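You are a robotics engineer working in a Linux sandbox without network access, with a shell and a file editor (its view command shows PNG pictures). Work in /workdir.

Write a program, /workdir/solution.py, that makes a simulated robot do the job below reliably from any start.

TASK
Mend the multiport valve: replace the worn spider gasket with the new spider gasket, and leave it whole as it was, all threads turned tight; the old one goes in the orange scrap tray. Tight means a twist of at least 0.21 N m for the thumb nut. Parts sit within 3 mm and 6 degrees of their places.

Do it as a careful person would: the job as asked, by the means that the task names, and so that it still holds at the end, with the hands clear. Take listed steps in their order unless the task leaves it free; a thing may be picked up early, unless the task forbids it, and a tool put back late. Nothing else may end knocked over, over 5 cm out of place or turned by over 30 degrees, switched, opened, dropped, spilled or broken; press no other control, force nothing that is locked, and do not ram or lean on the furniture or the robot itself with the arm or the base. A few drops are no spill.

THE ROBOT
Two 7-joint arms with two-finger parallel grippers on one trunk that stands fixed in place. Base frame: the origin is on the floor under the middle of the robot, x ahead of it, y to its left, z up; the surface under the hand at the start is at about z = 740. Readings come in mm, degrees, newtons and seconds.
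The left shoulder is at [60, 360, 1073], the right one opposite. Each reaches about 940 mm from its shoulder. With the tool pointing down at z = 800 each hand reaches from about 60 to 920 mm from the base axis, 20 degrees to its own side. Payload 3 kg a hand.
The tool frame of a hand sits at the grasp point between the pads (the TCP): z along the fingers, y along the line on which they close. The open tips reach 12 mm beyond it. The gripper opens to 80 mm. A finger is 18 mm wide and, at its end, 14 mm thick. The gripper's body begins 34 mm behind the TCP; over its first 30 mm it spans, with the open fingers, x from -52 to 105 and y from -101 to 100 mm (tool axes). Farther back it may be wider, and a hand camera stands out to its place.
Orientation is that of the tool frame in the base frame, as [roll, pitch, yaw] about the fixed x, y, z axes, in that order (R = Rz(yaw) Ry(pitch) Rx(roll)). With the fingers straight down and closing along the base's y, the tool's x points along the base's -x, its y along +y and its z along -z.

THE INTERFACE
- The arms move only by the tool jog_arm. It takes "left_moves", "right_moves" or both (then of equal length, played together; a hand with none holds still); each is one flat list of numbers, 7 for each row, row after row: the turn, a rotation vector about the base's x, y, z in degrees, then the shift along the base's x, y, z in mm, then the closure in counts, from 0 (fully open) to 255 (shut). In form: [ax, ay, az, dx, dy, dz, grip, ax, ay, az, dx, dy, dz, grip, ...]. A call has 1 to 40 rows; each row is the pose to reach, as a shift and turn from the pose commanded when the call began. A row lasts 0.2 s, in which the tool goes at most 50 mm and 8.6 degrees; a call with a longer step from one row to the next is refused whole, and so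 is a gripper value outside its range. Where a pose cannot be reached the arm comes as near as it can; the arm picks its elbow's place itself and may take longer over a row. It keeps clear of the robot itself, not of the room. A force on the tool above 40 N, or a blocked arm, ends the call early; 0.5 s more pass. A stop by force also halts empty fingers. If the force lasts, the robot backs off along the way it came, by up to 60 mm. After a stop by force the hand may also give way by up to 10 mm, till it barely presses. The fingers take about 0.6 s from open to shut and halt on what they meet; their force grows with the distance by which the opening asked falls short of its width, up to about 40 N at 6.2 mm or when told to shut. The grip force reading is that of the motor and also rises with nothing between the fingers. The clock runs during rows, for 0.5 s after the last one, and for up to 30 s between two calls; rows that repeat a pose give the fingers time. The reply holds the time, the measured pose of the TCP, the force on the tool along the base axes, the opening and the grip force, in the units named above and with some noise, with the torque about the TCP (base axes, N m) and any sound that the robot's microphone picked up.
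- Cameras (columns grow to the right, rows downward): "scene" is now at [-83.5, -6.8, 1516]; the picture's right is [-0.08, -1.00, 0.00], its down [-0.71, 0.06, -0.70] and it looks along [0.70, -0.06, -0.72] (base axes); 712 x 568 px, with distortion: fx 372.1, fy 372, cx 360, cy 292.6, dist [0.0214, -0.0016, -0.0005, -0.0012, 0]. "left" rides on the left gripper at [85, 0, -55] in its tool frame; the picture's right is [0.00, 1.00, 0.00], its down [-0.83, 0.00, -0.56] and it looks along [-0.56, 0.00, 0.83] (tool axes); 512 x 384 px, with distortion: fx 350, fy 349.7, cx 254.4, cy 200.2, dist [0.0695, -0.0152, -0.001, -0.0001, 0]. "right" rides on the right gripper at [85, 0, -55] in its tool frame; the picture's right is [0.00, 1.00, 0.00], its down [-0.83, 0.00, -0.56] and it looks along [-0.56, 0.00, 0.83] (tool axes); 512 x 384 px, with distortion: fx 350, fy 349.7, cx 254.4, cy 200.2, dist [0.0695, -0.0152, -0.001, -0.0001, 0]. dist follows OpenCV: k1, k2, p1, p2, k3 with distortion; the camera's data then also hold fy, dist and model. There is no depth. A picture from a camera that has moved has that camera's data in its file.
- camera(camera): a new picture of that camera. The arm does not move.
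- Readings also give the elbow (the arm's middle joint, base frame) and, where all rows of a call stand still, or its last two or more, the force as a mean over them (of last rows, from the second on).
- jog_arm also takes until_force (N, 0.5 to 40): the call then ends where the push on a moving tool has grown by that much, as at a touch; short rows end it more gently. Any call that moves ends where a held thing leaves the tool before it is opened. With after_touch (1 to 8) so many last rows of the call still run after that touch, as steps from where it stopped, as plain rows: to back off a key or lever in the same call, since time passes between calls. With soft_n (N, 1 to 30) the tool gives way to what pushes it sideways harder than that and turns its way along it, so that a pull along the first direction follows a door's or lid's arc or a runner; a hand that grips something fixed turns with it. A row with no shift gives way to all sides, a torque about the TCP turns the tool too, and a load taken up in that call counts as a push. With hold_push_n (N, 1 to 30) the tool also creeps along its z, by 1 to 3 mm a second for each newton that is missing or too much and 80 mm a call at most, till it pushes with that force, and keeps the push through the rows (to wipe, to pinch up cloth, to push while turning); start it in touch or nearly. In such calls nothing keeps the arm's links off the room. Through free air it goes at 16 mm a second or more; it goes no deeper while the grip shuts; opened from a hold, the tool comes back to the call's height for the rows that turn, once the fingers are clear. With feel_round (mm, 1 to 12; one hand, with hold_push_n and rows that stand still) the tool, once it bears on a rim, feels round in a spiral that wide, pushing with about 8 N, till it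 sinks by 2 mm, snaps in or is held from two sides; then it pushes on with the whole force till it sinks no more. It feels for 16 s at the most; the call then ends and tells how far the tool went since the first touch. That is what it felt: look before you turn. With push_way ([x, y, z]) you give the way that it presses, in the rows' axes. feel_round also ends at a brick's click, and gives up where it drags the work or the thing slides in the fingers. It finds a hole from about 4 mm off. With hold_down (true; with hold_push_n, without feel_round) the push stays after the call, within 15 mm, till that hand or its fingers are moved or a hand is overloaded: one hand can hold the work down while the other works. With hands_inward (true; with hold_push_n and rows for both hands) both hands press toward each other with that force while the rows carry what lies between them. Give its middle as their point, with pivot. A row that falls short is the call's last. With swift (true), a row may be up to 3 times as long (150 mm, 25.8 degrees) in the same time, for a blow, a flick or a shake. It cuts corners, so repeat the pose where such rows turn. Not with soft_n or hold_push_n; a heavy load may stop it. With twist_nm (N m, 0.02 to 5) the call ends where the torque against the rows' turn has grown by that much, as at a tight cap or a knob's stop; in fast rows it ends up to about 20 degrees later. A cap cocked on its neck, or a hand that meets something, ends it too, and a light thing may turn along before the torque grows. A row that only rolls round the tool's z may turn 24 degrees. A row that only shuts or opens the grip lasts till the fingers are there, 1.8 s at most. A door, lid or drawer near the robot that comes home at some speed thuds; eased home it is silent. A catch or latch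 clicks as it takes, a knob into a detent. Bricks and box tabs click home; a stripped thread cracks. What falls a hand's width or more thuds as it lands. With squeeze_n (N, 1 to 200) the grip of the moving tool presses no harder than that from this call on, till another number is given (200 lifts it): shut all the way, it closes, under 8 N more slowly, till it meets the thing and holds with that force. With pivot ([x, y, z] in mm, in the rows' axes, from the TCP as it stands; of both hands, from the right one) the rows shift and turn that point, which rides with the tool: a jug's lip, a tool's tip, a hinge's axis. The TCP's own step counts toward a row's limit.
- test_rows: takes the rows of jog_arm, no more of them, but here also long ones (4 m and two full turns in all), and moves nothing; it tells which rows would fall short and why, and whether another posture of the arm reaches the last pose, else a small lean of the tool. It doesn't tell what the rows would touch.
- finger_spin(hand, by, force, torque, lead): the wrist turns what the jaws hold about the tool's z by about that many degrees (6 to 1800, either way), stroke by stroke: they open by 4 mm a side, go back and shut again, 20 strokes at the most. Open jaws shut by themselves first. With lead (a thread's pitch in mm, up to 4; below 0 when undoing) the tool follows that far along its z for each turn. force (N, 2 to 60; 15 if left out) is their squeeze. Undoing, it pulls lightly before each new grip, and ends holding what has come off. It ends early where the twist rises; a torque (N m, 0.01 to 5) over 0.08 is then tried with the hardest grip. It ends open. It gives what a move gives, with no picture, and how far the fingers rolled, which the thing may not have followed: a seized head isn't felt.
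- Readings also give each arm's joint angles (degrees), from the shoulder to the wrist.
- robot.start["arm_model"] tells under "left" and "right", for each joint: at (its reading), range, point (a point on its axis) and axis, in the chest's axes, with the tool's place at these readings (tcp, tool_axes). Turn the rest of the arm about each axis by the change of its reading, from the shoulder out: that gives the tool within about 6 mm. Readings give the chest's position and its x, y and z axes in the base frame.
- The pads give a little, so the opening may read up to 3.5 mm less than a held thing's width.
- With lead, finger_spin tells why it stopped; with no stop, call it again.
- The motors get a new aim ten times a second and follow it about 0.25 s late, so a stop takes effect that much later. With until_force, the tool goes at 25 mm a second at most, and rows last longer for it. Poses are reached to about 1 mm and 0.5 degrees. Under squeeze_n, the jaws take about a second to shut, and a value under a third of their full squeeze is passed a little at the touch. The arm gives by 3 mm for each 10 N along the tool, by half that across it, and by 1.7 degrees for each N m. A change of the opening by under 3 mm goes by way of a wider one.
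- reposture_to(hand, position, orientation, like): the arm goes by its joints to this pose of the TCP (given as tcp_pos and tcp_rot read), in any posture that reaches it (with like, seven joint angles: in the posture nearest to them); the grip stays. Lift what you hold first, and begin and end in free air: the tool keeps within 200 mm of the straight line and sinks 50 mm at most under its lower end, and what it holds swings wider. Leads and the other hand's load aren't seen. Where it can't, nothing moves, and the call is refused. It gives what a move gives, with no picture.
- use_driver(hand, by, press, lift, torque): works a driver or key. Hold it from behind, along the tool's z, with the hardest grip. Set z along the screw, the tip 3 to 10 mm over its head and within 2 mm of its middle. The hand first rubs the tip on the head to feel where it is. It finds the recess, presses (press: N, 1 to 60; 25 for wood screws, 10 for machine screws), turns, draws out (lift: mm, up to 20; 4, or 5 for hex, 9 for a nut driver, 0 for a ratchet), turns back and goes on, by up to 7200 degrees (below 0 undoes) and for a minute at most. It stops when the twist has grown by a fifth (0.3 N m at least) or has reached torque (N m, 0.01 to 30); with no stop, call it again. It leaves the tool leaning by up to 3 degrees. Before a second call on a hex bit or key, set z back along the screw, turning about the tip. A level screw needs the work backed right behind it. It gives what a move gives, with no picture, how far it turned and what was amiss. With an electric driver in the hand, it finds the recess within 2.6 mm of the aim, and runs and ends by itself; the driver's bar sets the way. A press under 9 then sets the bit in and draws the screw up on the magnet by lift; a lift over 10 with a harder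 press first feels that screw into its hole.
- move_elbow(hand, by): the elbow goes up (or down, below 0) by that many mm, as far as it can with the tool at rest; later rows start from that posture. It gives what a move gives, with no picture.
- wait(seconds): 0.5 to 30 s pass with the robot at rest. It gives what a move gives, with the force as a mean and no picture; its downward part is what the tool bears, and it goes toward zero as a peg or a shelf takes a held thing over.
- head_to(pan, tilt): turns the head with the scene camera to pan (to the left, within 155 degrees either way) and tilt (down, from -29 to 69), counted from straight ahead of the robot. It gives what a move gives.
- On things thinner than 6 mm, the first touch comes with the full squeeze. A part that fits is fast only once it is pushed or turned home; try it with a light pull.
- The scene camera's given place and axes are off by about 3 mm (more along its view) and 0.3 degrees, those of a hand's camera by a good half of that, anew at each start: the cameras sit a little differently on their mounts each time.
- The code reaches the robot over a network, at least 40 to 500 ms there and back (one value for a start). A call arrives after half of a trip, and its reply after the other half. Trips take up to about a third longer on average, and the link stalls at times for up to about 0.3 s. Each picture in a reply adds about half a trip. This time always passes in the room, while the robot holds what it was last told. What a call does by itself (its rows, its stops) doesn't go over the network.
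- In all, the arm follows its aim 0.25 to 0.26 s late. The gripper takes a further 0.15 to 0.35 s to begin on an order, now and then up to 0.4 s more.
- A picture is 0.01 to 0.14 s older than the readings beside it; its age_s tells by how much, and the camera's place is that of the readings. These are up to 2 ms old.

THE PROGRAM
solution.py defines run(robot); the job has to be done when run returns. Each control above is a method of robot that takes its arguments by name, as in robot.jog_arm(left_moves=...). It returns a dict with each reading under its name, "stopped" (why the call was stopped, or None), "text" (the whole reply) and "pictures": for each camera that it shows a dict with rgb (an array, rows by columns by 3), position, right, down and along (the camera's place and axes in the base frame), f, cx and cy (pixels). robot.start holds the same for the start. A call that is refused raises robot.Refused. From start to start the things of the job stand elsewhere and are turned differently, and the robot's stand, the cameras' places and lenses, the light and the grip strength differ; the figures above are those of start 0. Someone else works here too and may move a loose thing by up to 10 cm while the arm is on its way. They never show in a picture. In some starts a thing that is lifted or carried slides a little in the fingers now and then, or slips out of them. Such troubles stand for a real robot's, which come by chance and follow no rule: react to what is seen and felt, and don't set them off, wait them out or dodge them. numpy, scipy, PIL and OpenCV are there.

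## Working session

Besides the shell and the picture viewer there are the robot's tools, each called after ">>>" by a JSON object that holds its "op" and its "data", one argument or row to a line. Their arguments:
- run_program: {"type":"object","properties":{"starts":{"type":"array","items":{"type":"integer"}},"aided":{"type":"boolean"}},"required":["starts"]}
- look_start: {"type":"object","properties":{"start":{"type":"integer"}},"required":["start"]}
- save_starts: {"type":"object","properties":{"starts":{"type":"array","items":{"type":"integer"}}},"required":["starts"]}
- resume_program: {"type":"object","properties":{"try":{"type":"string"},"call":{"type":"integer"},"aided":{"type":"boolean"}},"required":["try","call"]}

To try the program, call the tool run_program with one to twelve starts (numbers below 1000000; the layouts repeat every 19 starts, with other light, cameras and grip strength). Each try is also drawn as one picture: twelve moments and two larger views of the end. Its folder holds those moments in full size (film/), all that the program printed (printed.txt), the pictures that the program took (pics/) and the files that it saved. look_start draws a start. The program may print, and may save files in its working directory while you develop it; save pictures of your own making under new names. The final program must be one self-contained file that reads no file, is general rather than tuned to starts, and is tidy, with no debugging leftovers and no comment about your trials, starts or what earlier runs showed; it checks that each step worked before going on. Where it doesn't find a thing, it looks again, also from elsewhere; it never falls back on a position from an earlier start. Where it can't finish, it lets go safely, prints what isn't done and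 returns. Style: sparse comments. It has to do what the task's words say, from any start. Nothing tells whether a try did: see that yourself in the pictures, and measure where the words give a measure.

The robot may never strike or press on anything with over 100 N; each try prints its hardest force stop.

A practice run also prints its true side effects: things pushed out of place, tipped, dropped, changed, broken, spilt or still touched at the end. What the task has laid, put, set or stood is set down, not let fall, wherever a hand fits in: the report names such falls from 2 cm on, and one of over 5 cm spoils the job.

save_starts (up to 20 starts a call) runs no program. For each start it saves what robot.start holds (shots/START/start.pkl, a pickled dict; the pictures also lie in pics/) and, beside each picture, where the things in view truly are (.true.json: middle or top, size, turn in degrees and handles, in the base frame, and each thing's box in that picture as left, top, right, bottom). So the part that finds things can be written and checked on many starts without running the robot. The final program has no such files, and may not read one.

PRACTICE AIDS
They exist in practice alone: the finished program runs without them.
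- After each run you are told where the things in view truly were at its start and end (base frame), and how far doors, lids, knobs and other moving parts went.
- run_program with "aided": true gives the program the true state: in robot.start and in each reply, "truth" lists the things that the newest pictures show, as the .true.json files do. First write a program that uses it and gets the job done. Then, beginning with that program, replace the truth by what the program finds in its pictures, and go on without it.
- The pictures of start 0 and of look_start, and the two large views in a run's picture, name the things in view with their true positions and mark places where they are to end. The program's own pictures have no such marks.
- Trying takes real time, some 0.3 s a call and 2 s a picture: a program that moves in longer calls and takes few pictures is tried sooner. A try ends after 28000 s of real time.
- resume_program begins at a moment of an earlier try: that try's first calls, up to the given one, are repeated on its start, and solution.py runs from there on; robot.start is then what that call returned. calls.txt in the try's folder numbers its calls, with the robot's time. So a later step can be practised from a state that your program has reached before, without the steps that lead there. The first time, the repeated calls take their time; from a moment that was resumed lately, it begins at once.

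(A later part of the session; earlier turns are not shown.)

```bash
cd /workdir && for s in 0 2 12; do echo "=== $s"; n=$(grep -n '== screw' runs/021_start$s/log.txt | head -1 | cut -d: -f1); sed -n "$((n+12)),$((n+48))p" runs/021_start$s/log.txt | cut -c1-190; done; ls runs/021_start17 | head -30
```

```text
=== 0
#259 731.3 jog right_m=16 p[772.2 -110.1 866.6] r[180.0 -0.1 34.3] F[-1.1 1.9 0.0] Mz0.01 w28.3 g40.2 j7 -173.8
#260 734.5 jog right_m=13,twist_n=0.36 p[772.0 -110.1 865.8] r[179.9 0.0 95.7] F[-0.4 4.1 0.9] Mz-0.02 w28.3 g40.3 j7 108.6
#261 739.5 jog right_m=16 p[771.8 -110.1 866.3] r[-179.9 0.1 34.3] F[-0.1 0.8 0.1] Mz-0.02 w28.2 g39.6 j7 -174.3
#262 745.2 jog right_m=25,twist_n=0.36 p[772.1 -110.2 865.3] r[-179.9 0.1 95.9] F[-4.1 -0.7 0.0] Mz0.01 w28.2 g39.4 j7 107.9
#263 750.2 jog right_m=16 p[771.8 -110.3 866.7] r[-179.9 -0.1 34.3] F[0.8 2.6 0.0] Mz0.01 w28.3 g40.0 j7 -173.9
#264 752.8 jog right_m=25,twist_n=0.36 p[772.2 -110.6 866.4] r[-180.0 0.1 -65.9] F[1.8 -0.7 0.5] Mz-0.26 w28.2 g40.0 j7 -78.0
     >> stopped in row 10 (right hand): the torque grew by the amount asked; the commanded pose is now the measured one
#265 755.2 jog right_m=5 p[772.0 -110.3 866.9] r[179.9 0.0 -94.4] F[-0.2 -1.1 1.6] Mz-0.19 w28.0 g39.5 j7 -51.2
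#266 756.6 jog right_m=4 p[772.0 -109.8 866.9] r[179.8 0.0 -97.7] F[0.8 -1.3 1.1] Mz0.23 w28.0 g39.6 j7 -48.2
#267 758.0 jog right_m=4 p[772.2 -109.5 866.8] r[179.8 0.1 -101.7] F[-0.6 -1.4 1.0] Mz0.5 w28.4 g40.2 j7 -44.4
#268 759.5 jog right_m=4 p[772.3 -109.6 866.7] r[179.8 0.1 -105.3] F[0.4 -1.0 0.2] Mz0.33 w28.5 g40.0 j7 -41.0
#269 760.9 jog right_m=4 p[772.2 -110.0 866.7] r[180.0 -0.3 -109.8] F[-0.4 -2.2 1.2] Mz0.23 w28.5 g39.9 j7 -36.7
#270 762.3 jog right_m=4 p[771.8 -110.3 866.5] r[179.9 -0.3 -113.7] F[-3.1 -0.9 1.8] Mz0.52 w28.8 g40.2 j7 -33.1
#271 763.7 jog right_m=4 p[771.9 -109.9 866.5] r[-180.0 -0.4 -117.9] F[-2.3 -5.3 1.5] Mz0.27 w28.8 g40.3 j7 -29.2
#272 765.1 jog right_m=4 p[772.3 -109.6 866.7] r[180.0 -0.3 -122.0] F[2.6 2.4 -0.2] Mz0.09 w28.8 g40.2 j7 -25.0
#273 766.5 jog right_m=4 p[772.4 -109.5 866.8] r[-180.0 -0.3 -126.4] F[4.0 0.0 0.4] Mz-0.26 w28.5 g40.2 j7 -20.9
#274 768.0 jog right_m=4 p[772.3 -109.6 866.7] r[179.9 -0.4 -130.1] F[-1.5 -0.6 0.8] Mz-0.05 w28.4 g40.2 j7 -17.4
#275 769.4 jog right_m=4 p[772.3 -109.7 866.7] r[-180.0 -0.2 -133.7] F[2.9 1.1 1.0] Mz0.15 w28.1 g39.6 j7 -14.1
-- twist False 2226.2151584396242
#276 773.2 jog right_m=11 p[772.4 -109.7 866.8] r[180.0 0.0 34.8] F[1.7 -0.3 -0.6] Mz-0.08 w28.9 g39.8 j7 -174.7
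#277 774.1 jog right_m=25,twist_n=0.36 p[772.1 -109.9 866.8] r[180.0 0.0 32.9] F[-1.6 -0.3 -0.4] Mz-0.49 w28.9 g39.3 j7 -172.9
     >> stopped in row 2 (right hand): the torque grew by the amount asked; the commanded pose is now the measured one
#278 777.7 jog right_m=9 p[771.9 -110.5 867.6] r[180.0 0.0 -94.0] F[1.7 1.6 -0.1] Mz-0.13 w28.7 g39.3 j7 -51.8
#279 779.1 jog right_m=4 p[771.9 -110.6 867.6] r[179.9 -0.1 -97.8] F[-5.3 -2.0 4.7] Mz0.06 w28.3 g39.9 j7 -48.3
#280 780.5 jog right_m=4 p[771.9 -110.5 867.5] r[179.9 -0.1 -101.7] F[1.0 0.3 1.9] Mz0.11 w28.2 g39.8 j7 -44.6
#281 782.0 jog right_m=4 p[771.9 -110.3 867.4] r[179.8 -0.1 -105.3] F[-1.2 -1.2 1.3] Mz0.52 w28.3 g39.7 j7 -41.3
#282 783.4 jog right_m=4 p[771.9 -110.5 867.3] r[179.9 0.0 -109.3] F[-2.4 -1.5 1.8] Mz0.58 w28.4 g40.4 j7 -37.5
#283 784.8 jog right_m=4 p[771.6 -110.9 867.3] r[179.9 0.0 -113.6] F[-2.5 -2.6 2.9] Mz0.48 w28.6 g39.6 j7 -33.5
#284 786.2 jog right_m=4 p[771.7 -110.6 867.3] r[179.9 -0.1 -117.6] F[-1.0 -3.0 0.0] Mz0.02 w28.8 g40.1 j7 -29.8
#285 787.6 jog right_m=4 p[771.9 -109.8 867.2] r[179.9 -0.2 -121.7] F[1.4 -0.4 0.1] Mz0.06 w28.7 g40.1 j7 -25.3
#286 789.1 jog right_m=4 p[772.0 -109.8 867.2] r[180.0 -0.1 -125.7] F[3.7 1.4 -0.7] Mz-0.15 w28.6 g40.0 j7 -21.4
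#287 790.5 jog right_m=4 p[771.9 -109.8 867.2] r[179.9 -0.2 -130.1] F[-2.3 -0.4 1.3] Mz0.11 w28.5 g40.2 j7 -17.5
#288 791.9 jog right_m=4 p[771.9 -109.9 867.1] r[179.9 -0.2 -133.5] F[-0.4 0.1 -0.1] Mz0.25 w28.3 g39.9 j7 -14.3
-- twist False 2267.6303168792488
#289 795.7 jog right_m=11 p[771.5 -110.2 866.9] r[180.0 0.1 35.2] F[-2.0 -1.0 0.3] Mz0.0 w28.9 g40.1 j7 -175.1
#290 805.2 jog right_m=25,twist_n=0.36 p[771.9 -111.1 866.8] r[180.0 0.1 98.6] F[0.1 0.7 0.1] Mz0.03 w28.4 g39.6 j7 105.3
     >> stopped in row 25 (right hand): the torque grew by the amount asked; the commanded pose is now the measured one
=== 2
#239 709.4 jog right_m=16 p[821.5 -110.5 866.1] r[-179.9 0.2 33.3] F[0.9 -3.2 -0.1] Mz-0.04 w28.2 g40.1 j7 -185.5
#240 712.8 jog right_m=13,twist_n=0.36 p[822.2 -111.0 865.0] r[-179.8 0.2 94.6] F[3.9 -4.8 -0.5] Mz0.03 w28.2 g39.8 j7 105.2
#241 717.9 jog right_m=16 p[821.5 -110.8 866.7] r[-179.9 0.3 33.2] F[-0.3 -2.8 -0.3] Mz-0.02 w28.1 g39.9 j7 -185.6
#242 723.6 jog right_m=25,twist_n=0.36 p[822.0 -111.0 865.7] r[-179.7 0.1 95.1] F[6.5 -2.1 -0.8] Mz0.04 w28.1 g39.5 j7 105.6
#243 728.6 jog right_m=16 p[822.0 -110.5 866.9] r[-180.0 0.0 33.1] F[1.5 -1.5 0.4] Mz0.01 w28.1 g40.1 j7 -185.5
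#244 731.1 jog right_m=25,twist_n=0.36 p[821.9 -110.1 866.6] r[179.9 0.0 -60.1] F[-0.2 -1.1 0.3] Mz-0.28 w28.1 g39.6 j7 -93.5
     >> stopped in row 9 (right hand): the torque grew by the amount asked; the commanded pose is now the measured one
#245 734.1 jog right_m=5 p[822.0 -109.2 867.1] r[-180.0 0.1 -95.4] F[9.0 2.1 -0.4] Mz-0.05 w28.6 g40.6 j7 -59.2
#246 735.6 jog right_m=4 p[822.1 -109.2 867.2] r[-180.0 0.2 -98.7] F[10.7 3.9 -0.1] Mz0.39 w28.6 g40.3 j7 -56.0
#247 737.2 jog right_m=4 p[822.3 -108.8 867.6] r[180.0 0.3 -102.9] F[8.0 3.2 0.5] Mz0.57 w28.9 g39.6 j7 -51.9
#248 738.8 jog right_m=4 p[822.5 -108.5 867.6] r[-179.8 0.5 -107.1] F[14.3 6.9 -0.4] Mz0.38 w28.8 g40.2 j7 -47.7
#249 740.3 jog right_m=4 p[822.1 -109.3 867.5] r[-179.8 0.4 -111.1] F[14.3 5.7 -0.8] Mz0.05 w28.8 g40.3 j7 -43.8
#250 741.9 jog right_m=4 p[822.0 -109.9 867.6] r[-180.0 0.4 -115.1] F[12.8 2.5 0.5] Mz0.04 w28.3 g39.8 j7 -40.0
#251 743.4 jog right_m=4 p[822.2 -109.6 867.6] r[-179.9 0.3 -119.5] F[9.9 5.3 -0.1] Mz-0.05 w28.6 g39.7 j7 -35.7
#252 745.2 jog right_m=4 p[821.9 -110.2 867.6] r[180.0 0.3 -123.1] F[9.7 3.8 0.5] Mz0.24 w28.3 g39.5 j7 -32.2
#253 746.7 jog right_m=4 p[821.7 -110.7 867.8] r[180.0 0.0 -126.8] F[-1.7 -3.6 0.4] Mz0.29 w28.4 g39.6 j7 -28.8
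#254 748.3 jog right_m=4 p[821.8 -110.5 867.8] r[-180.0 0.0 -130.5] F[3.5 -0.3 0.1] Mz0.35 w28.5 g40.4 j7 -25.2
#255 749.8 jog right_m=4 p[822.2 -110.0 867.6] r[180.0 0.1 -134.9] F[5.9 -1.0 0.6] Mz0.25 w28.7 g40.1 j7 -20.9
-- twist False 2219.273296549681
#256 753.9 jog right_m=11 p[821.2 -110.9 867.9] r[-180.0 -0.2 33.4] F[3.8 0.5 0.1] Mz-0.02 w28.8 g39.0 j7 -185.6
#257 755.2 jog right_m=25,twist_n=0.36 p[821.0 -110.8 867.8] r[-179.8 -0.1 21.6] F[1.0 1.9 0.7] Mz-0.03 w28.3 g40.0 j7 -174.2
     >> stopped in row 3 (right hand): the torque grew by the amount asked; the commanded pose is now the measured one
#258 758.7 jog right_m=9 p[821.9 -110.2 866.7] r[179.8 0.1 -96.0] F[7.2 2.6 0.2] Mz-0.07 w28.3 g40.8 j7 -60.4
#259 760.3 jog right_m=4 p[821.9 -109.8 866.8] r[179.9 0.2 -99.0] F[9.2 2.4 -0.5] Mz0.2 w28.2 g40.4 j7 -57.3
#260 761.8 jog right_m=4 p[822.0 -109.7 866.9] r[179.9 0.1 -102.7] F[3.8 0.9 0.8] Mz0.74 w28.8 g39.9 j7 -53.8
#261 763.3 jog right_m=4 p[822.3 -109.3 867.0] r[180.0 0.3 -106.8] F[12.1 5.0 0.0] Mz0.4 w28.3 g40.0 j7 -49.7
#262 765.0 jog right_m=4 p[822.3 -109.7 867.1] r[-180.0 0.4 -110.9] F[2.5 0.7 1.2] Mz0.51 w28.7 g39.5 j7 -45.8
#263 766.5 jog right_m=4 p[822.1 -110.3 867.4] r[-180.0 0.1 -115.0] F[3.1 -0.4 1.3] Mz0.32 w28.7 g40.0 j7 -41.8
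#264 768.1 jog right_m=4 p[821.9 -110.7 867.4] r[180.0 0.2 -119.3] F[7.0 0.2 -0.2] Mz0.06 w28.6 g39.9 j7 -37.6
#265 769.6 jog right_m=4 p[822.0 -110.5 867.4] r[179.8 0.1 -123.4] F[6.3 -0.7 0.1] Mz-0.05 w28.3 g39.9 j7 -33.8
#266 771.1 jog right_m=4 p[821.7 -110.8 867.4] r[-180.0 0.0 -127.4] F[1.7 -2.2 0.0] Mz-0.05 w28.2 g39.7 j7 -29.8
#267 772.7 jog right_m=4 p[822.1 -110.4 867.4] r[-180.0 0.0 -131.0] F[5.0 1.7 -0.1] Mz0.37 w28.1 g40.3 j7 -26.4
#268 774.2 jog right_m=4 p[821.8 -110.7 867.4] r[179.8 -0.3 -134.5] F[-1.8 -0.5 0.4] Mz0.8 w28.7 g40.3 j7 -23.1
-- twist False 2270.8462440322714
#269 778.4 jog right_m=11 p[821.4 -110.7 868.1] r[179.6 -0.1 33.4] F[1.3 -2.1 1.7] Mz0.26 w29.3 g39.9 j7 -185.4
#270 779.7 jog right_m=25,twist_n=0.36 p[821.6 -110.5 868.7] r[179.6 0.0 17.1] F[-0.5 -1.6 2.2] Mz-0.15 w28.2 g39.7 j7 -169.7
     >> stopped in row 3 (right hand): the torque grew by the amount asked; the commanded pose is now the measured one
=== 12
#259 730.3 jog right_m=8,swift=True p[871.9 -59.8 866.7] r[-179.7 -30.0 53.1] F[0.1 0.5 0.5] Mz0.03 w28.4 g44.7 j7 -207.3
#260 733.0 jog right_m=10,twist_n=0.36 p[872.0 -59.9 866.5] r[-179.8 -30.1 -25.0] F[-3.3 -2.1 0.1] Mz0.01 w28.5 g44.5 j7 -112.7
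#261 736.0 jog right_m=8,swift=True p[871.5 -60.6 866.4] r[-179.8 -30.0 53.2] F[-1.5 -2.8 -0.4] Mz0.04 w29.1 g44.2 j7 -207.2
#262 738.7 jog right_m=10,twist_n=0.36 p[871.4 -59.7 866.1] r[-179.9 -30.1 -24.9] F[-7.9 -4.4 0.1] Mz-0.02 w29.2 g44.8 j7 -112.6
#263 741.6 jog right_m=8,swift=True p[872.6 -59.2 867.5] r[-179.4 -30.0 52.9] F[1.0 1.2 -0.1] Mz0.03 w28.4 g44.5 j7 -207.7
#264 744.2 jog right_m=10,twist_n=0.36 p[872.7 -60.4 867.3] r[-179.5 -30.0 -25.1] F[-1.3 -0.1 0.8] Mz-0.04 w28.4 g44.8 j7 -113.0
#265 747.1 jog right_m=8,swift=True p[872.2 -59.7 867.8] r[-179.5 -30.0 53.2] F[0.3 -0.1 2.8] Mz0.0 w28.6 g45.0 j7 -207.9
#266 749.8 jog right_m=10,twist_n=0.36 p[872.3 -60.1 867.6] r[-179.5 -30.1 -25.2] F[-1.4 -0.3 0.5] Mz0.0 w28.6 g44.9 j7 -112.6
#267 752.8 jog right_m=8,swift=True p[871.9 -60.1 868.3] r[-179.8 -30.2 53.3] F[-2.6 0.5 -0.1] Mz0.03 w28.5 g45.3 j7 -207.7
#268 755.5 jog right_m=10,twist_n=0.36 p[871.8 -59.8 868.1] r[-179.9 -30.2 -24.9] F[-5.4 -2.5 2.1] Mz0.03 w28.5 g44.9 j7 -112.8
#269 758.5 jog right_m=8,swift=True p[872.2 -59.7 867.0] r[-179.4 -30.1 53.2] F[0.7 1.1 0.2] Mz0.01 w28.2 g44.5 j7 -208.3
#270 761.3 jog right_m=10,twist_n=0.36 p[872.4 -60.0 866.8] r[-179.5 -30.1 -25.0] F[-2.3 -1.9 0.0] Mz0.03 w28.2 g45.0 j7 -112.6
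#271 764.4 jog right_m=8,swift=True p[872.0 -59.8 867.8] r[-179.5 -30.1 53.0] F[-0.3 0.6 0.8] Mz0.01 w28.5 g44.6 j7 -207.7
#272 767.0 jog right_m=10,twist_n=0.36 p[872.1 -60.0 867.5] r[-179.6 -30.1 -24.9] F[-4.8 -3.7 3.6] Mz0.02 w28.5 g45.0 j7 -112.8
#273 770.1 jog right_m=8,swift=True p[871.7 -60.3 867.9] r[-179.7 -30.4 53.2] F[0.8 0.0 0.8] Mz0.05 w28.6 g45.1 j7 -207.8
#274 772.8 jog right_m=10,twist_n=0.36 p[871.6 -59.8 867.7] r[-180.0 -29.9 -24.8] F[-3.0 -1.7 2.8] Mz-0.01 w28.6 g44.9 j7 -113.3
#275 775.8 jog right_m=8,swift=True p[872.0 -60.2 866.6] r[-179.5 -30.0 53.1] F[0.7 -0.9 -0.2] Mz0.02 w28.6 g44.6 j7 -208.6
#276 778.5 jog right_m=10,twist_n=0.36 p[872.0 -60.1 866.3] r[-179.5 -30.1 -24.9] F[-2.8 -0.8 0.5] Mz-0.01 w28.6 g44.9 j7 -112.6
#277 781.6 jog right_m=8,swift=True p[872.8 -58.9 867.3] r[-179.6 -29.9 53.1] F[0.9 1.2 0.1] Mz0.05 w28.6 g45.1 j7 -208.5
#278 784.2 jog right_m=10,twist_n=0.36 p[873.0 -60.2 867.1] r[-179.6 -30.2 -25.0] F[3.7 0.7 -0.8] Mz0.01 w28.6 g44.8 j7 -112.9
#279 787.1 jog right_m=8,swift=True p[872.3 -59.5 867.9] r[-179.6 -30.1 53.0] F[0.5 -0.1 3.3] Mz-0.02 w28.6 g44.6 j7 -208.4
#280 789.8 jog right_m=10,twist_n=0.36 p[872.5 -60.3 867.7] r[-179.6 -30.1 -25.3] F[-1.7 -1.1 2.9] Mz0.0 w28.6 g45.1 j7 -112.8
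#281 792.8 jog right_m=8,swift=True p[872.0 -59.2 867.3] r[-179.6 -30.2 53.0] F[2.5 0.7 -0.1] Mz-0.01 w28.3 g44.8 j7 -208.5
#282 795.5 jog right_m=10,twist_n=0.36 p[872.8 -60.3 867.1] r[-179.7 -29.9 -25.3] F[-2.3 -3.2 0.2] Mz-0.04 w28.3 g45.0 j7 -113.3
#283 798.5 jog right_m=8,swift=True p[872.5 -59.5 866.9] r[-179.7 -30.3 53.2] F[-0.5 -0.6 0.2] Mz-0.02 w28.6 g44.8 j7 -208.8
#284 801.2 jog right_m=10,twist_n=0.36 p[872.6 -60.3 866.9] r[-179.6 -30.1 -25.3] F[4.9 1.5 0.4] Mz0.01 w28.6 g44.5 j7 -112.8
#285 804.1 jog right_m=8,swift=True p[872.1 -59.9 867.4] r[-179.8 -30.1 53.2] F[-2.7 -0.6 0.8] Mz0.03 w28.3 g45.0 j7 -208.7
#286 806.7 jog right_m=10,twist_n=0.36 p[872.1 -60.1 867.2] r[-179.8 -30.2 -24.8] F[-1.8 0.8 -0.1] Mz-0.02 w28.3 g45.0 j7 -113.6
#287 809.8 jog right_m=8,swift=True p[871.5 -60.7 866.9] r[-179.7 -30.4 53.0] F[0.0 0.7 0.2] Mz0.03 w28.8 g44.8 j7 -208.2
#288 812.6 jog right_m=10,twist_n=0.36 p[871.4 -59.8 866.8] r[-179.7 -29.8 -25.1] F[-7.5 -3.4 0.9] Mz-0.04 w28.8 g45.6 j7 -113.5
#289 816.4 jog right_m=8,swift=True p[871.9 -60.2 867.3] r[-180.0 -30.2 53.2] F[-6.0 -3.5 -0.3] Mz-0.02 w28.4 g45.2 j7 -208.1
#290 819.3 jog right_m=10,twist_n=0.36 p[871.8 -59.8 867.1] r[-180.0 -29.8 -24.6] F[-9.6 -6.6 1.1] Mz-0.04 w28.3 g45.0 j7 -114.0
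#291 822.1 jog right_m=8,swift=True p[872.3 -59.6 867.1] r[-179.6 -30.3 53.2] F[-3.5 0.7 1.5] Mz0.05 w28.4 g45.1 j7 -209.3
#292 824.8 jog right_m=10,twist_n=0.36 p[872.6 -60.4 866.9] r[-179.6 -30.0 -25.2] F[-2.8 -3.5 0.2] Mz0.0 w28.4 g45.1 j7 -113.4
#293 827.7 jog right_m=8,swift=True p[872.2 -59.9 868.6] r[180.0 -30.0 53.1] F[-3.3 -1.9 1.6] Mz0.0 w28.7 g45.3 j7 -208.6
#294 830.5 jog right_m=10,twist_n=0.36 p[872.3 -60.2 868.4] r[180.0 -30.0 -24.5] F[-1.6 -2.7 2.0] Mz-0.03 w28.7 g44.8 j7 -114.4
#295 833.4 jog right_m=8,swift=True p[872.4 -59.7 867.5] r[-179.9 -30.3 53.4] F[5.1 0.8 -0.8] Mz0.02 w27.8 g44.6 j7 -209.0
calls.txt
film
film.png
log.txt
pics
printed.txt
solution.py
state108.pkl
state120.pkl
state133.pkl
state153.pkl
state172.pkl
state190.pkl
state206.pkl
state26.pkl
state40.pkl
state62.pkl
state85.pkl
truth.txt
```

```bash
cd /workdir && grep -h '>>' runs/021_start*/log.txt | sed 's/[0-9.-]\+/N/g' | cut -c1-150 | sort | uniq -c | sort -rn | head -20; grep -h -o 'Mz[-0-9.]*' runs/021_start*/log.txt | sed 's/Mz//' | sort -g | tail -5; for s in 0 2 12; do echo "=== $s";  grep -v '^#\|^     >>\|twist False\|   pair' runs/021_start$s/log.txt | cut -c1-220 | grep -n 'MISHAP\|found\|sightings\|lies_at\|option\|calibrate\|CHECKPOINT\|sink' | head -70; done
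```

```text
    118      >> stopped in row N (right hand): the torque grew by the amount asked; the commanded pose is now the measured one
     48      >> stopped in row N (right hand): the force on the tool changed by as much as was asked; the commanded pose now lies on the row's line, as far al
     32      >> stopped in row N (left hand): the torque grew by the amount asked; the commanded pose is now the measured one
     20      >> stopped in row N (right hand): the force on the tool passed its limit at N N (the readings are from after the stop); the commanded pose is now
     14      >> stopped in row N (left hand): the force on the tool changed by as much as was asked; the commanded pose now lies on the row's line, as far alo
      7      >> stopped in row N (left hand): the force on the tool passed its limit at N N (the readings are from after the stop); the commanded pose is now 
      4      >> the right tool went since the first touch: [N, N, N] | stopped in row N (right hand): it sank and bears again, or is held from two sides; the 
      1      >> the right tool went since the first touch: [N, N, N]
      1      >> stopped in row N (right hand): the held thing left the tool; the commanded pose is now the measured one
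0.85
0.86
0.86
0.87
0.87
=== 0
1:-- calibrate right [ 680.34 -110.25  737.51] yaw -0.0 tilt 0.0 q 0.91 mount [2.351553697226028, -0.021145333304129137, 0.23747547807552655, -0.05242571482714017, 0.07676211559928656, 0.06526407718289788]
2:-- calibrate right [ 680.34 -110.25  740.19] yaw -0.0 tilt 0.0 q 0.91 mount [2.374087692950371, 1.4708410672856558, -1.9735089575214553, -0.05638910976282551, 0.07222692731173981, 0.06830034479663398]
3:-- calibrate left [ 680.34 -110.25  740.19] yaw -0.0 tilt 0.0 q 0.9 mount [-0.0827979903816906, -1.0003373689193138, -1.0159661408270522, -0.11497123237694298, 0.08742413388081187, -0.05124798556083754]
6:== CHECKPOINT 0 call 27
13:== CHECKPOINT 1 call 40
21:== CHECKPOINT 2 call 64
29:== CHECKPOINT 3 call 87
37:== CHECKPOINT 4 call 111
43:!! MISHAP in set_down the cover has slipped out
48:-- sightings [ 678. -111.  837.] t3 q0.81; [ 678. -111.  837.] t4 q0.81; [ 678. -111.  837.] t3 q0.80; [ 678. -111.  837.] t2 q0.76; [ 680. -103.  822.] t23 q0.42;
49:-- found cover [ 680.61 -110.8   828.39] yaw 0.2 tilt 0.2 axis [0. 0. 1.]  | est-true [-0.32 -0.75  0.85] dyaw 0.2 true [697.0, -110.0, 851.0] yaw 0.0 tilt 0
50:-- lies_at cover True [ 0.27 -0.55  0.2 ] yaw 0.2 tilt 0.2 q 0.3  | est-true [-0.32 -0.75  0.85] dyaw 0.2 true [697.0, -110.0, 851.0] yaw 0.0 tilt 0
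57:== CHECKPOINT 5 call 137
64:== CHECKPOINT 6 call 150
76:== CHECKPOINT 7 call 170
84:-- sink new gasket True off [ 0.34 -0.25  0.9 ]
85:-- lies_at new gasket True [ 0.37 -0.5   0.55] yaw 0.6 tilt 0.2 q 0.51  | est-true [-0.28 -0.75  0.24] dyaw 0.5 true [681.0, -110.0, 804.0] yaw 0.0 tilt 0
86:-- lies_at new gasket True [ 0.37 -0.5   0.55] yaw 0.6 tilt 0.2 q 0.51  | est-true [-0.28 -0.75  0.24] dyaw 0.5 true [681.0, -110.0, 804.0] yaw 0.0 tilt 0
87:== CHECKPOINT 8 call 189
94:!! MISHAP in seat the rotor has slipped out
99:-- sightings [ 679. -111.  828.] t1 q1.00; [ 679. -111.  828.] t1 q1.00; [ 679. -111.  828.] t2 q1.00; [ 679. -111.  828.] t0 q1.00; [ 679. -110.  828.] t0 q1.00;
100:-- found rotor [ 680.01 -110.04  806.84] yaw 0.7 tilt 0.0 axis [0. 0. 1.]  | est-true [ 0.03 -0.04 -0.16] dyaw -0.3 true [680.0, -110.0, 849.0] yaw 1.0 tilt 0
101:-- lies_at rotor True [-0.34  0.21 -0.35] yaw 0.8 tilt 0.0 q 0.9  | est-true [ 0.03 -0.04 -0.16] dyaw -0.3 true [680.0, -110.0, 849.0] yaw 1.0 tilt 0
107:-- sink rotor True off [ 0.99 -0.12  0.2 ]
108:-- lies_at rotor True [ 0.81  0.3  -1.01] yaw 1.4 tilt 0.6 q 0.88  | est-true [ 0.11  1.49 -0.82] dyaw 1.4 true [681.0, -111.0, 849.0] yaw 0.0 tilt 0
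109:-- lies_at rotor True [ 0.81  0.3  -1.01] yaw 1.4 tilt 0.6 q 0.88  | est-true [ 0.11  1.49 -0.82] dyaw 1.4 true [681.0, -111.0, 849.0] yaw 0.0 tilt 0
110:== CHECKPOINT 9 call 218
118:-- sink cover True off [-0.21  0.19  0.38]
119:-- lies_at cover True [-0.15  0.54  0.23] yaw 0.2 tilt 0.1 q 0.65  | est-true [0.23 0.32 0.9 ] dyaw 0.1 true [696.0, -110.0, 851.0] yaw 0.0 tilt 0
120:-- lies_at cover True [-0.15  0.54  0.23] yaw 0.2 tilt 0.1 q 0.65  | est-true [0.23 0.32 0.9 ] dyaw 0.1 true [696.0, -110.0, 851.0] yaw 0.0 tilt 0
121:== CHECKPOINT 10 call 234
129:-- sink thumb nut 1 True off [-0.08 -0.26  1.63]
131:!! MISHAP in screw the thumb nut 1 does not get tight
136:-- sightings [ 773. -110.  857.] t1 q0.97; [ 773. -110.  850.] t7 q0.97; [ 773. -110.  858.] t1 q0.97; [ 773. -110.  855.] t3 q0.96; [ 774. -110.  845.] t13 q0.89;
137:-- found thumb nut 1 [ 772.81 -110.51  835.47] yaw -13.8 tilt 0.8 axis [-0.01  0.01  1.  ]  | est-true [ 0.6  -0.42 -0.53] dyaw 5.2 true [772.0, -110.0, 853.0] yaw 161.0 tilt 0
138:-- lies_at thumb nut 1 True [ 0.46 -0.18 -7.72] yaw -13.7 tilt 0.8 q 0.99  | est-true [ 0.6  -0.42 -0.53] dyaw 5.2 true [772.0, -110.0, 853.0] yaw 161.0 tilt 0
144:!! MISHAP in seat the right hand has met something on its way
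148:-- option right (16, (array([ 570.34, -310.25,  764.19]), np.float64(29.999999999999993), np.float64(7.016709298534876e-15)), False)
149:!! MISHAP in lay the right hand has met something on its way
153:-- option right (18, (array([ 590.34, -320.25,  764.19]), np.float64(-30.00000000000002), np.float64(7.016709298534876e-15)), False)
154:!! MISHAP in lay the right hand has met something on its way
158:-- option right (17, (array([ 570.34, -310.25,  764.19]), np.float64(29.999999999999993), np.float64(7.016709298534876e-15)), False)
159:!! MISHAP in lay the thumb nut 1 has slipped out
164:-- sightings [ 773. -110.  860.] t4 q0.99; [ 773. -111.  863.] t2 q0.97; [ 773. -110.  859.] t3 q0.97; [ 773. -109.  851.] t10 q0.94; [ 773. -110.  857.] t6 q0.92;
165:-- found thumb nut 1 [ 772.91 -110.41  843.02] yaw -16.0 tilt 0.7 axis [-0.01  0.    1.  ]  | est-true [ 0.71 -0.35  0.02] dyaw 0.0 true [772.0, -110.0, 860.0] yaw 134.0 tilt 0
166:-- lies_at thumb nut 1 True [ 0.56 -0.08 -0.16] yaw -15.9 tilt 0.7 q 0.98  | est-true [ 0.71 -0.35  0.02] dyaw 0.0 true [772.0, -110.0, 860.0] yaw 134.0 tilt 0
173:-- sink thumb nut 1 True off [ 0.25 -0.14  0.98]
175:!! MISHAP in screw the thumb nut 1 does not get tight
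180:-- sightings [ 773. -109.  855.] t3 q0.99; [ 773. -110.  856.] t3 q0.99; [ 773. -110.  858.] t2 q0.99; [ 773. -109.  845.] t12 q0.96; [ 773. -109.  845.] t13 q0.95;
181:-- found thumb nut 1 [ 772.97 -110.41  835.89] yaw -15.0 tilt 1.2 axis [-0.02 -0.    1.  ]  | est-true [ 0.62 -0.43 -0.12] dyaw 3.0 true [772.0, -110.0, 853.0] yaw 12.0 tilt 0
182:-- lies_at thumb nut 1 True [ 0.63 -0.08 -7.3 ] yaw -15.0 tilt 1.2 q 0.95  | est-true [ 0.62 -0.43 -0.12] dyaw 3.0 true [772.0, -110.0, 853.0] yaw 12.0 tilt 0
187:!! MISHAP in unscrew the hand has met something at the thumb nut 1
192:-- sightings [ 774. -110.  849.] t9 q1.00; [ 774. -110.  854.] t6 q0.99; [ 774. -110.  852.] t7 q0.99; [ 773. -110.  857.] t3 q0.99; [ 774. -110.  850.] t8 q0.97;
193:-- found thumb nut 1 [ 773.27 -110.32  835.66] yaw -15.1 tilt 1.4 axis [-0.02  0.    1.  ]  | est-true [ 0.86 -0.25 -0.34] dyaw 1.9 true [772.0, -110.0, 853.0] yaw 13.0 tilt 0
194:-- lies_at thumb nut 1 True [ 0.92  0.   -7.52] yaw -15.1 tilt 1.4 q 0.95  | est-true [ 0.86 -0.25 -0.34] dyaw 1.9 true [772.0, -110.0, 853.0] yaw 13.0 tilt 0
199:!! MISHAP in unscrew the hand has met something at the thumb nut 1
=== 2
1:-- calibrate right [ 729.12 -110.18  736.83] yaw 0.0 tilt 0.0 q 0.91 mount [0.16610496713162978, -0.04015634818539615, -0.22181133306797363, -0.127377652304385, 0.08359680891718124, 0.09546533611136328]
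2:-- calibrate right [ 729.13 -110.19  740.09] yaw 0.0 tilt 0.0 q 0.91 mount [0.1610859100748383, 1.7609556863594467, -2.901895342269393, -0.1355977662722957, 0.08352157827687477, 0.09501212225835308]
3:-- calibrate left [ 729.13 -110.19  740.09] yaw 0.0 tilt 0.0 q 0.89 mount [0.09491822262100583, -1.325492020607385, -1.5721122156410112, 0.05516291674292999, -0.04641188115219649, 0.004397970585170045]
6:== CHECKPOINT 0 call 27
13:== CHECKPOINT 1 call 38
21:== CHECKPOINT 2 call 61
29:== CHECKPOINT 3 call 84
37:== CHECKPOINT 4 call 108
44:== CHECKPOINT 5 call 121
51:== CHECKPOINT 6 call 132
63:== CHECKPOINT 7 call 152
71:-- sink new gasket True off [-0.16 -0.24  1.04]
72:-- lies_at new gasket True [-0.68 -0.08  0.59] yaw -0.2 tilt 0.2 q 0.48  | est-true [-0.56 -0.28  0.18] dyaw -0.2 true [729.0, -110.0, 804.0] yaw 72.0 tilt 0
73:-- lies_at new gasket True [-0.68 -0.08  0.59] yaw -0.2 tilt 0.2 q 0.48  | est-true [-0.56 -0.28  0.18] dyaw -0.2 true [729.0, -110.0, 804.0] yaw 72.0 tilt 0
74:== CHECKPOINT 8 call 170
81:!! MISHAP in seat the rotor has slipped out
86:-- sightings [ 728. -112.  828.] t2 q1.00; [ 728. -112.  828.] t2 q1.00; [ 728. -111.  828.] t1 q1.00; [ 728. -112.  828.] t3 q1.00; [ 728. -112.  828.] t3 q1.00;
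87:-- found rotor [ 729.   -110.22  806.89] yaw 1.2 tilt 0.6 axis [-0.    0.01  1.  ]  | est-true [-1.08  1.22 -0.11] dyaw 1.2 true [730.0, -111.0, 849.0] yaw 0.0 tilt 0
88:-- lies_at rotor True [-0.13 -0.03 -0.2 ] yaw 1.1 tilt 0.6 q 0.82  | est-true [-1.08  1.22 -0.11] dyaw 1.2 true [730.0, -111.0, 849.0] yaw 0.0 tilt 0
94:-- sink rotor True off [ 1.11 -0.99 -0.12]
95:-- lies_at rotor True [ 0.08  0.79 -0.7 ] yaw 1.0 tilt 0.5 q 0.9  | est-true [-0.73  1.95 -0.61] dyaw 1.1 true [730.0, -111.0, 849.0] yaw 0.0 tilt 0
96:-- lies_at rotor True [ 0.08  0.79 -0.7 ] yaw 1.0 tilt 0.5 q 0.9  | est-true [-0.73  1.95 -0.61] dyaw 1.1 true [730.0, -111.0, 849.0] yaw 0.0 tilt 0
97:== CHECKPOINT 9 call 197
105:-- sink cover True off [ 0.16  0.82 -0.08]
106:-- lies_at cover True [-0.15  0.01  0.09] yaw 0.3 tilt 0.1 q 0.61  | est-true [-1.   -0.09  0.67] dyaw 0.4 true [746.0, -110.0, 851.0] yaw 0.0 tilt 0
107:-- lies_at cover True [-0.15  0.01  0.09] yaw 0.3 tilt 0.1 q 0.61  | est-true [-1.   -0.09  0.67] dyaw 0.4 true [746.0, -110.0, 851.0] yaw 0.0 tilt 0
108:== CHECKPOINT 10 call 212
116:-- sink thumb nut 1 True off [-0.03 -0.63  1.46]
118:!! MISHAP in screw the thumb nut 1 does not get tight
123:-- sightings [ 822. -110.  853.] t3 q1.00; [ 822. -110.  859.] t2 q1.00; [ 822. -110.  847.] t8 q1.00; [ 822. -111.  859.] t3 q0.97; [ 819. -112.  853.] t11 q0.97;
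124:-- found thumb nut 1 [ 821.66 -110.36  835.62] yaw 15.0 tilt 1.1 axis [-0.02  0.01  1.  ]  | est-true [-0.65 -0.25 -0.38] dyaw 1.0 true [822.0, -110.0, 853.0] yaw 164.0 tilt 0
125:-- lies_at thumb nut 1 True [ 0.53 -0.21 -7.47] yaw 15.0 tilt 1.1 q 1.0  | est-true [-0.65 -0.25 -0.38] dyaw 1.0 true [822.0, -110.0, 853.0] yaw 164.0 tilt 0
130:!! MISHAP in unscrew the hand has met something at the thumb nut 1
135:-- sightings [ 822. -111.  853.] t4 q1.00; [ 821. -111.  859.] t3 q1.00; [ 822. -110.  853.] t4 q0.99; [ 819. -109.  853.] t10 q0.99; [ 821. -109.  850.] t6 q0.96;
136:-- found thumb nut 1 [ 821.73 -110.3   835.74] yaw 14.9 tilt 1.0 axis [-0.02 -0.    1.  ]  | est-true [-0.58 -0.32 -0.26] dyaw 0.9 true [822.0, -110.0, 853.0] yaw 164.0 tilt 0
137:-- lies_at thumb nut 1 True [ 0.6  -0.16 -7.35] yaw 14.9 tilt 1.0 q 0.99  | est-true [-0.58 -0.32 -0.26] dyaw 0.9 true [822.0, -110.0, 853.0] yaw 164.0 tilt 0
142:!! MISHAP in unscrew the hand has met something at the thumb nut 1
147:-- sightings [ 822. -110.  853.] t2 q0.99; [ 822. -110.  859.] t2 q0.99; [ 822. -110.  850.] t6 q0.99; [ 819. -112.  853.] t12 q0.99; [ 822. -111.  853.] t5 q0.97;
148:-- found thumb nut 1 [ 821.9  -110.34  835.58] yaw 15.0 tilt 1.5 axis [-0.03  0.01  1.  ]  | est-true [-0.53 -0.25 -0.43] dyaw 0.0 true [822.0, -110.0, 853.0] yaw 165.0 tilt 0
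149:-- lies_at thumb nut 1 True [ 0.77 -0.19 -7.51] yaw 15.0 tilt 1.5 q 0.99  | est-true [-0.53 -0.25 -0.43] dyaw 0.0 true [822.0, -110.0, 853.0] yaw 165.0 tilt 0
154:!! MISHAP in unscrew the hand has met something at the thumb nut 1
159:-- sightings [ 822. -109.  851.] t6 q0.99; [ 822. -110.  855.] t4 q0.99; [ 822. -110.  850.] t6 q0.99; [ 822. -109.  848.] t7 q0.99; [ 822. -109.  847.] t8 q0.99;
160:-- found thumb nut 1 [ 821.85 -110.38  835.55] yaw 15.0 tilt 1.4 axis [-0.02  0.01  1.  ]  | est-true [-0.54 -0.22 -0.45] dyaw -2.0 true [822.0, -110.0, 853.0] yaw 167.0 tilt 0
161:-- lies_at thumb nut 1 True [ 0.72 -0.23 -7.54] yaw 15.0 tilt 1.4 q 0.98  | est-true [-0.54 -0.22 -0.45] dyaw -2.0 true [822.0, -110.0, 853.0] yaw 167.0 tilt 0
166:!! MISHAP in unscrew the hand has met something at the thumb nut 1
171:-- sightings [ 822. -110.  855.] t2 q1.00; [ 822. -110.  858.] t1 q1.00; [ 821. -111.  855.] t2 q0.99; [ 822. -110.  854.] t3 q0.99; [ 822. -110.  846.] t10 q0.89;
172:-- found thumb nut 1 [ 821.71 -110.32  835.48] yaw 15.0 tilt 1.5 axis [-0.03  0.    1.  ]  | est-true [-0.73 -0.26 -0.53] dyaw -3.0 true [822.0, -110.0, 853.0] yaw 168.0 tilt 0
173:-- lies_at thumb nut 1 True [ 0.58 -0.18 -7.61] yaw 15.0 tilt 1.5 q 0.89  | est-true [-0.73 -0.26 -0.53] dyaw -3.0 true [822.0, -110.0, 853.0] yaw 168.0 tilt 0
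178:!! MISHAP in unscrew the hand has met something at the thumb nut 1
183:-- sightings [ 822. -111.  853.] t4 q0.97; [ 822. -110.  854.] t4 q0.96; [ 822. -110.  848.] t9 q0.95; [ 822. -109.  862.] t3 q0.94; [ 822. -110.  857.] t1 q0.92;
184:-- found thumb nut 1 [ 821.9  -110.19  835.59] yaw 15.1 tilt 1.4 axis [-0.02 -0.    1.  ]  | est-true [-0.51 -0.23 -0.42] dyaw -4.9 true [822.0, -110.0, 853.0] yaw 170.0 tilt 0
185:-- lies_at thumb nut 1 True [ 0.77 -0.05 -7.5 ] yaw 15.0 tilt 1.4 q 0.99  | est-true [-0.51 -0.23 -0.42] dyaw -4.9 true [822.0, -110.0, 853.0] yaw 170.0 tilt 0
190:!! MISHAP in unscrew the hand has met something at the thumb nut 1
195:-- sightings [ 822. -110.  855.] t3 q1.00; [ 822. -110.  856.] t4 q1.00; [ 822. -110.  860.] t3 q0.99; [ 819. -112.  851.] t13 q0.96; [ 821. -108.  845.] t11 q0.94;
196:-- found thumb nut 1 [ 822.02 -110.31  835.34] yaw 15.0 tilt 1.4 axis [-0.02  0.01  1.  ]  | est-true [-0.37 -0.14 -0.66] dyaw -6.0 true [822.0, -110.0, 853.0] yaw 171.0 tilt 0
197:-- lies_at thumb nut 1 True [ 0.89 -0.17 -7.75] yaw 15.0 tilt 1.4 q 0.96  | est-true [-0.37 -0.14 -0.66] dyaw -6.0 true [822.0, -110.0, 853.0] yaw 171.0 tilt 0
202:!! MISHAP in unscrew the hand has met something at the thumb nut 1
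=== 12
1:-- calibrate right [780.12 -59.15 740.34] yaw -0.2 tilt 0.0 q 0.91 mount [0.4179126326584866, 0.2081057715753479, 0.14520539210223, -0.22313376938393895, 0.16436325752703726, 0.1786553180648273]
2:-- calibrate right [780.12 -59.14 740.3 ] yaw -0.2 tilt 0.0 q 0.9 mount [0.4173973868358493, 0.1862126557848452, 0.17842467719795368, -0.22299308246953564, 0.16442092650856516, 0.1790174084746895]
3:-- calibrate left [780.12 -59.14 740.3 ] yaw -0.2 tilt 0.0 q 0.83 mount [0.28505680180668624, 0.6156107422279341, -0.6427536707596512, -0.18991277648611832, -0.2230312963886909, 0.23993543740495044]
6:== CHECKPOINT 0 call 27
13:== CHECKPOINT 1 call 39
21:== CHECKPOINT 2 call 82
29:== CHECKPOINT 3 call 105
37:== CHECKPOINT 4 call 127
44:== CHECKPOINT 5 call 138
51:== CHECKPOINT 6 call 151
63:== CHECKPOINT 7 call 169
71:-- sink new gasket True off [ 0.86 -0.03  0.14]
72:-- lies_at new gasket True [ 1.15 -0.04  0.73] yaw 0.7 tilt 0.1 q 0.54  | est-true [ 0.27 -0.19  0.53] dyaw 0.6 true [781.0, -59.0, 804.0] yaw 72.0 tilt 0
73:-- lies_at new gasket True [ 1.15 -0.04  0.73] yaw 0.7 tilt 0.1 q 0.54  | est-true [ 0.27 -0.19  0.53] dyaw 0.6 true [781.0, -59.0, 804.0] yaw 72.0 tilt 0
74:== CHECKPOINT 8 call 190
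82:-- sink rotor True off [-0.94 -2.31 -0.14]
83:-- lies_at rotor True [ 0.02  0.06 -0.45] yaw 1.2 tilt 0.5 q 0.88  | est-true [ 0.12  2.3  -0.15] dyaw 1.0 true [780.0, -61.0, 849.0] yaw 0.0 tilt 0
84:-- lies_at rotor True [ 0.02  0.06 -0.45] yaw 1.2 tilt 0.5 q 0.88  | est-true [ 0.12  2.3  -0.15] dyaw 1.0 true [780.0, -61.0, 849.0] yaw 0.0 tilt 0
85:== CHECKPOINT 9 call 212
93:-- sink cover True off [ 0.77 -0.19  0.18]
94:-- lies_at cover True [ 0.46 -0.45 -0.05] yaw -0.1 tilt 0.1 q 0.67  | est-true [-0.41  0.28  0.74] dyaw -0.2 true [797.0, -60.0, 851.0] yaw 0.0 tilt 0
95:-- lies_at cover True [ 0.46 -0.45 -0.05] yaw -0.1 tilt 0.1 q 0.67  | est-true [-0.41  0.28  0.74] dyaw -0.2 true [797.0, -60.0, 851.0] yaw 0.0 tilt 0
96:== CHECKPOINT 10 call 229
104:-- sink thumb nut 1 True off [ 0.71 -0.7   3.17]
107:-- lies_at thumb nut 1 True [-0.19  0.53 -5.65] yaw 0.0 tilt 1.6 q 0.73  | est-true [0.42 1.15 1.64] dyaw -8.2 true [872.0, -60.0, 853.0] yaw 68.0 tilt 0
108:-- lies_at thumb nut 1 True [-0.19  0.53 -5.65] yaw 0.0 tilt 1.6 q 0.73  | est-true [0.42 1.15 1.64] dyaw -8.2 true [872.0, -60.0, 853.0] yaw 68.0 tilt 0
109:== CHECKPOINT 11 call 323
117:-- sink thumb nut 2 True off [0.26 0.48 0.24]
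119:!! MISHAP in screw the thumb nut 2 does not get tight
124:-- sightings [872. -59. 852.] t0 q0.97; [872. -59. 852.] t1 q0.97; [728.  18. 854.] t5 q0.96; [871. -58. 855.] t1 q0.96; [871. -59. 854.] t1 q0.96;
125:-- found thumb nut 2 [728.02  16.26 835.87] yaw 14.8 tilt 1.2 axis [-0.02 -0.    1.  ]  | est-true [ 0.67  1.25 -0.14] dyaw -3.2 true [727.0, 15.0, 853.0] yaw 108.0 tilt 0
126:-- lies_at thumb nut 2 True [ 0.45 -0.11 -7.44] yaw 14.9 tilt 1.2 q 0.52  | est-true [ 0.67  1.25 -0.14] dyaw -3.2 true [727.0, 15.0, 853.0] yaw 108.0 tilt 0
131:!! MISHAP in unscrew the hand has met something at the thumb nut 2
136:-- sightings [871. -59. 855.] t1 q0.95; [872. -60. 852.] t1 q0.93; [872. -60. 852.] t0 q0.93; [873. -61. 849.] t1 q0.92; [871. -59. 853.] t1 q0.92;
137:-- found thumb nut 2 [727.7   16.14 836.11] yaw 14.8 tilt 1.3 axis [-0.02 -0.    1.  ]  | est-true [0.32 1.11 0.11] dyaw -3.2 true [727.0, 15.0, 853.0] yaw 108.0 tilt 0
138:-- lies_at thumb nut 2 True [ 0.12 -0.22 -7.2 ] yaw 15.0 tilt 1.3 q 0.62  | est-true [0.32 1.11 0.11] dyaw -3.2 true [727.0, 15.0, 853.0] yaw 108.0 tilt 0
143:!! MISHAP in unscrew the hand has met something at the thumb nut 2
148:-- sightings [872. -60. 852.] t0 q1.00; [873. -60. 849.] t1 q0.99; [872. -60. 852.] t1 q0.99; [871. -59. 853.] t1 q0.99; [871. -59. 854.] t1 q0.99;
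149:-- found thumb nut 2 [727.77  16.44 836.11] yaw 14.8 tilt 1.0 axis [-0.02 -0.    1.  ]  | est-true [0.47 1.38 0.11] dyaw -4.2 true [727.0, 15.0, 853.0] yaw 109.0 tilt 0
150:-- lies_at thumb nut 2 True [ 0.2   0.07 -7.2 ] yaw 15.0 tilt 1.0 q 0.55  | est-true [0.47 1.38 0.11] dyaw -4.2 true [727.0, 15.0, 853.0] yaw 109.0 tilt 0
155:!! MISHAP in unscrew the hand has met something at the thumb nut 2
160:-- sightings [873. -61. 849.] t0 q0.99; [872. -60. 852.] t1 q0.99; [873. -61. 850.] t0 q0.98; [871. -59. 854.] t2 q0.98; [872. -60. 852.] t1 q0.98;
161:-- found thumb nut 2 [728.03  16.33 836.26] yaw 14.9 tilt 1.5 axis [-0.03 -0.01  1.  ]  | est-true [0.6  1.23 0.26] dyaw -7.1 true [727.0, 15.0, 853.0] yaw 112.0 tilt 0
162:-- lies_at thumb nut 2 True [ 0.45 -0.03 -7.05] yaw 15.0 tilt 1.5 q 0.66  | est-true [0.6  1.23 0.26] dyaw -7.1 true [727.0, 15.0, 853.0] yaw 112.0 tilt 0
167:!! MISHAP in unscrew the hand has met something at the thumb nut 2
172:-- sightings [728.  16. 857.] t1 q0.99; [727.  17. 853.] t3 q0.97; [873. -60. 850.] t0 q0.96; [871. -59. 853.] t1 q0.96; [871. -59. 853.] t1 q0.95;
173:-- found thumb nut 2 [728.16  15.83 836.15] yaw 14.8 tilt 1.5 axis [-0.03  0.01  1.  ]  | est-true [0.72 0.94 0.15] dyaw -9.2 true [727.0, 15.0, 853.0] yaw 114.0 tilt 0
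174:-- lies_at thumb nut 2 True [ 0.59 -0.53 -7.16] yaw 15.0 tilt 1.5 q 0.64  | est-true [0.72 0.94 0.15] dyaw -9.2 true [727.0, 15.0, 853.0] yaw 114.0 tilt 0
179:!! MISHAP in unscrew the hand has met something at the thumb nut 2
184:-- sightings [871. -59. 854.] t1 q0.97; [872. -59. 853.] t1 q0.97; [873. -60. 850.] t0 q0.96; [872. -59. 852.] t1 q0.96; [871. -59. 854.] t1 q0.95;
185:-- found thumb nut 2 [728.1   16.05 836.18] yaw 14.8 tilt 1.6 axis [-0.03  0.    1.  ]  | est-true [0.63 1.05 0.17] dyaw -9.2 true [727.0, 15.0, 853.0] yaw 114.0 tilt 0
186:-- lies_at thumb nut 2 True [ 0.53 -0.31 -7.13] yaw 15.0 tilt 1.6 q 0.64  | est-true [0.63 1.05 0.17] dyaw -9.2 true [727.0, 15.0, 853.0] yaw 114.0 tilt 0
191:!! MISHAP in unscrew the hand has met something at the thumb nut 2
196:-- sightings [873. -60. 850.] t0 q0.99; [872. -60. 852.] t1 q0.99; [872. -60. 852.] t1 q0.99; [871. -59. 855.] t2 q0.99; [871. -59. 854.] t1 q0.99;
197:-- found thumb nut 2 [727.98  15.98 835.78] yaw 14.8 tilt 1.1 axis [-0.02  0.    1.  ]  | est-true [ 0.66  1.01 -0.22] dyaw -9.2 true [727.0, 15.0, 853.0] yaw 114.0 tilt 0
198:-- lies_at thumb nut 2 True [ 0.4  -0.38 -7.53] yaw 15.0 tilt 1.1 q 0.52  | est-true [ 0.66  1.01 -0.22] dyaw -9.2 true [727.0, 15.0, 853.0] yaw 114.0 tilt 0
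203:!! MISHAP in unscrew the hand has met something at the thumb nut 2
```

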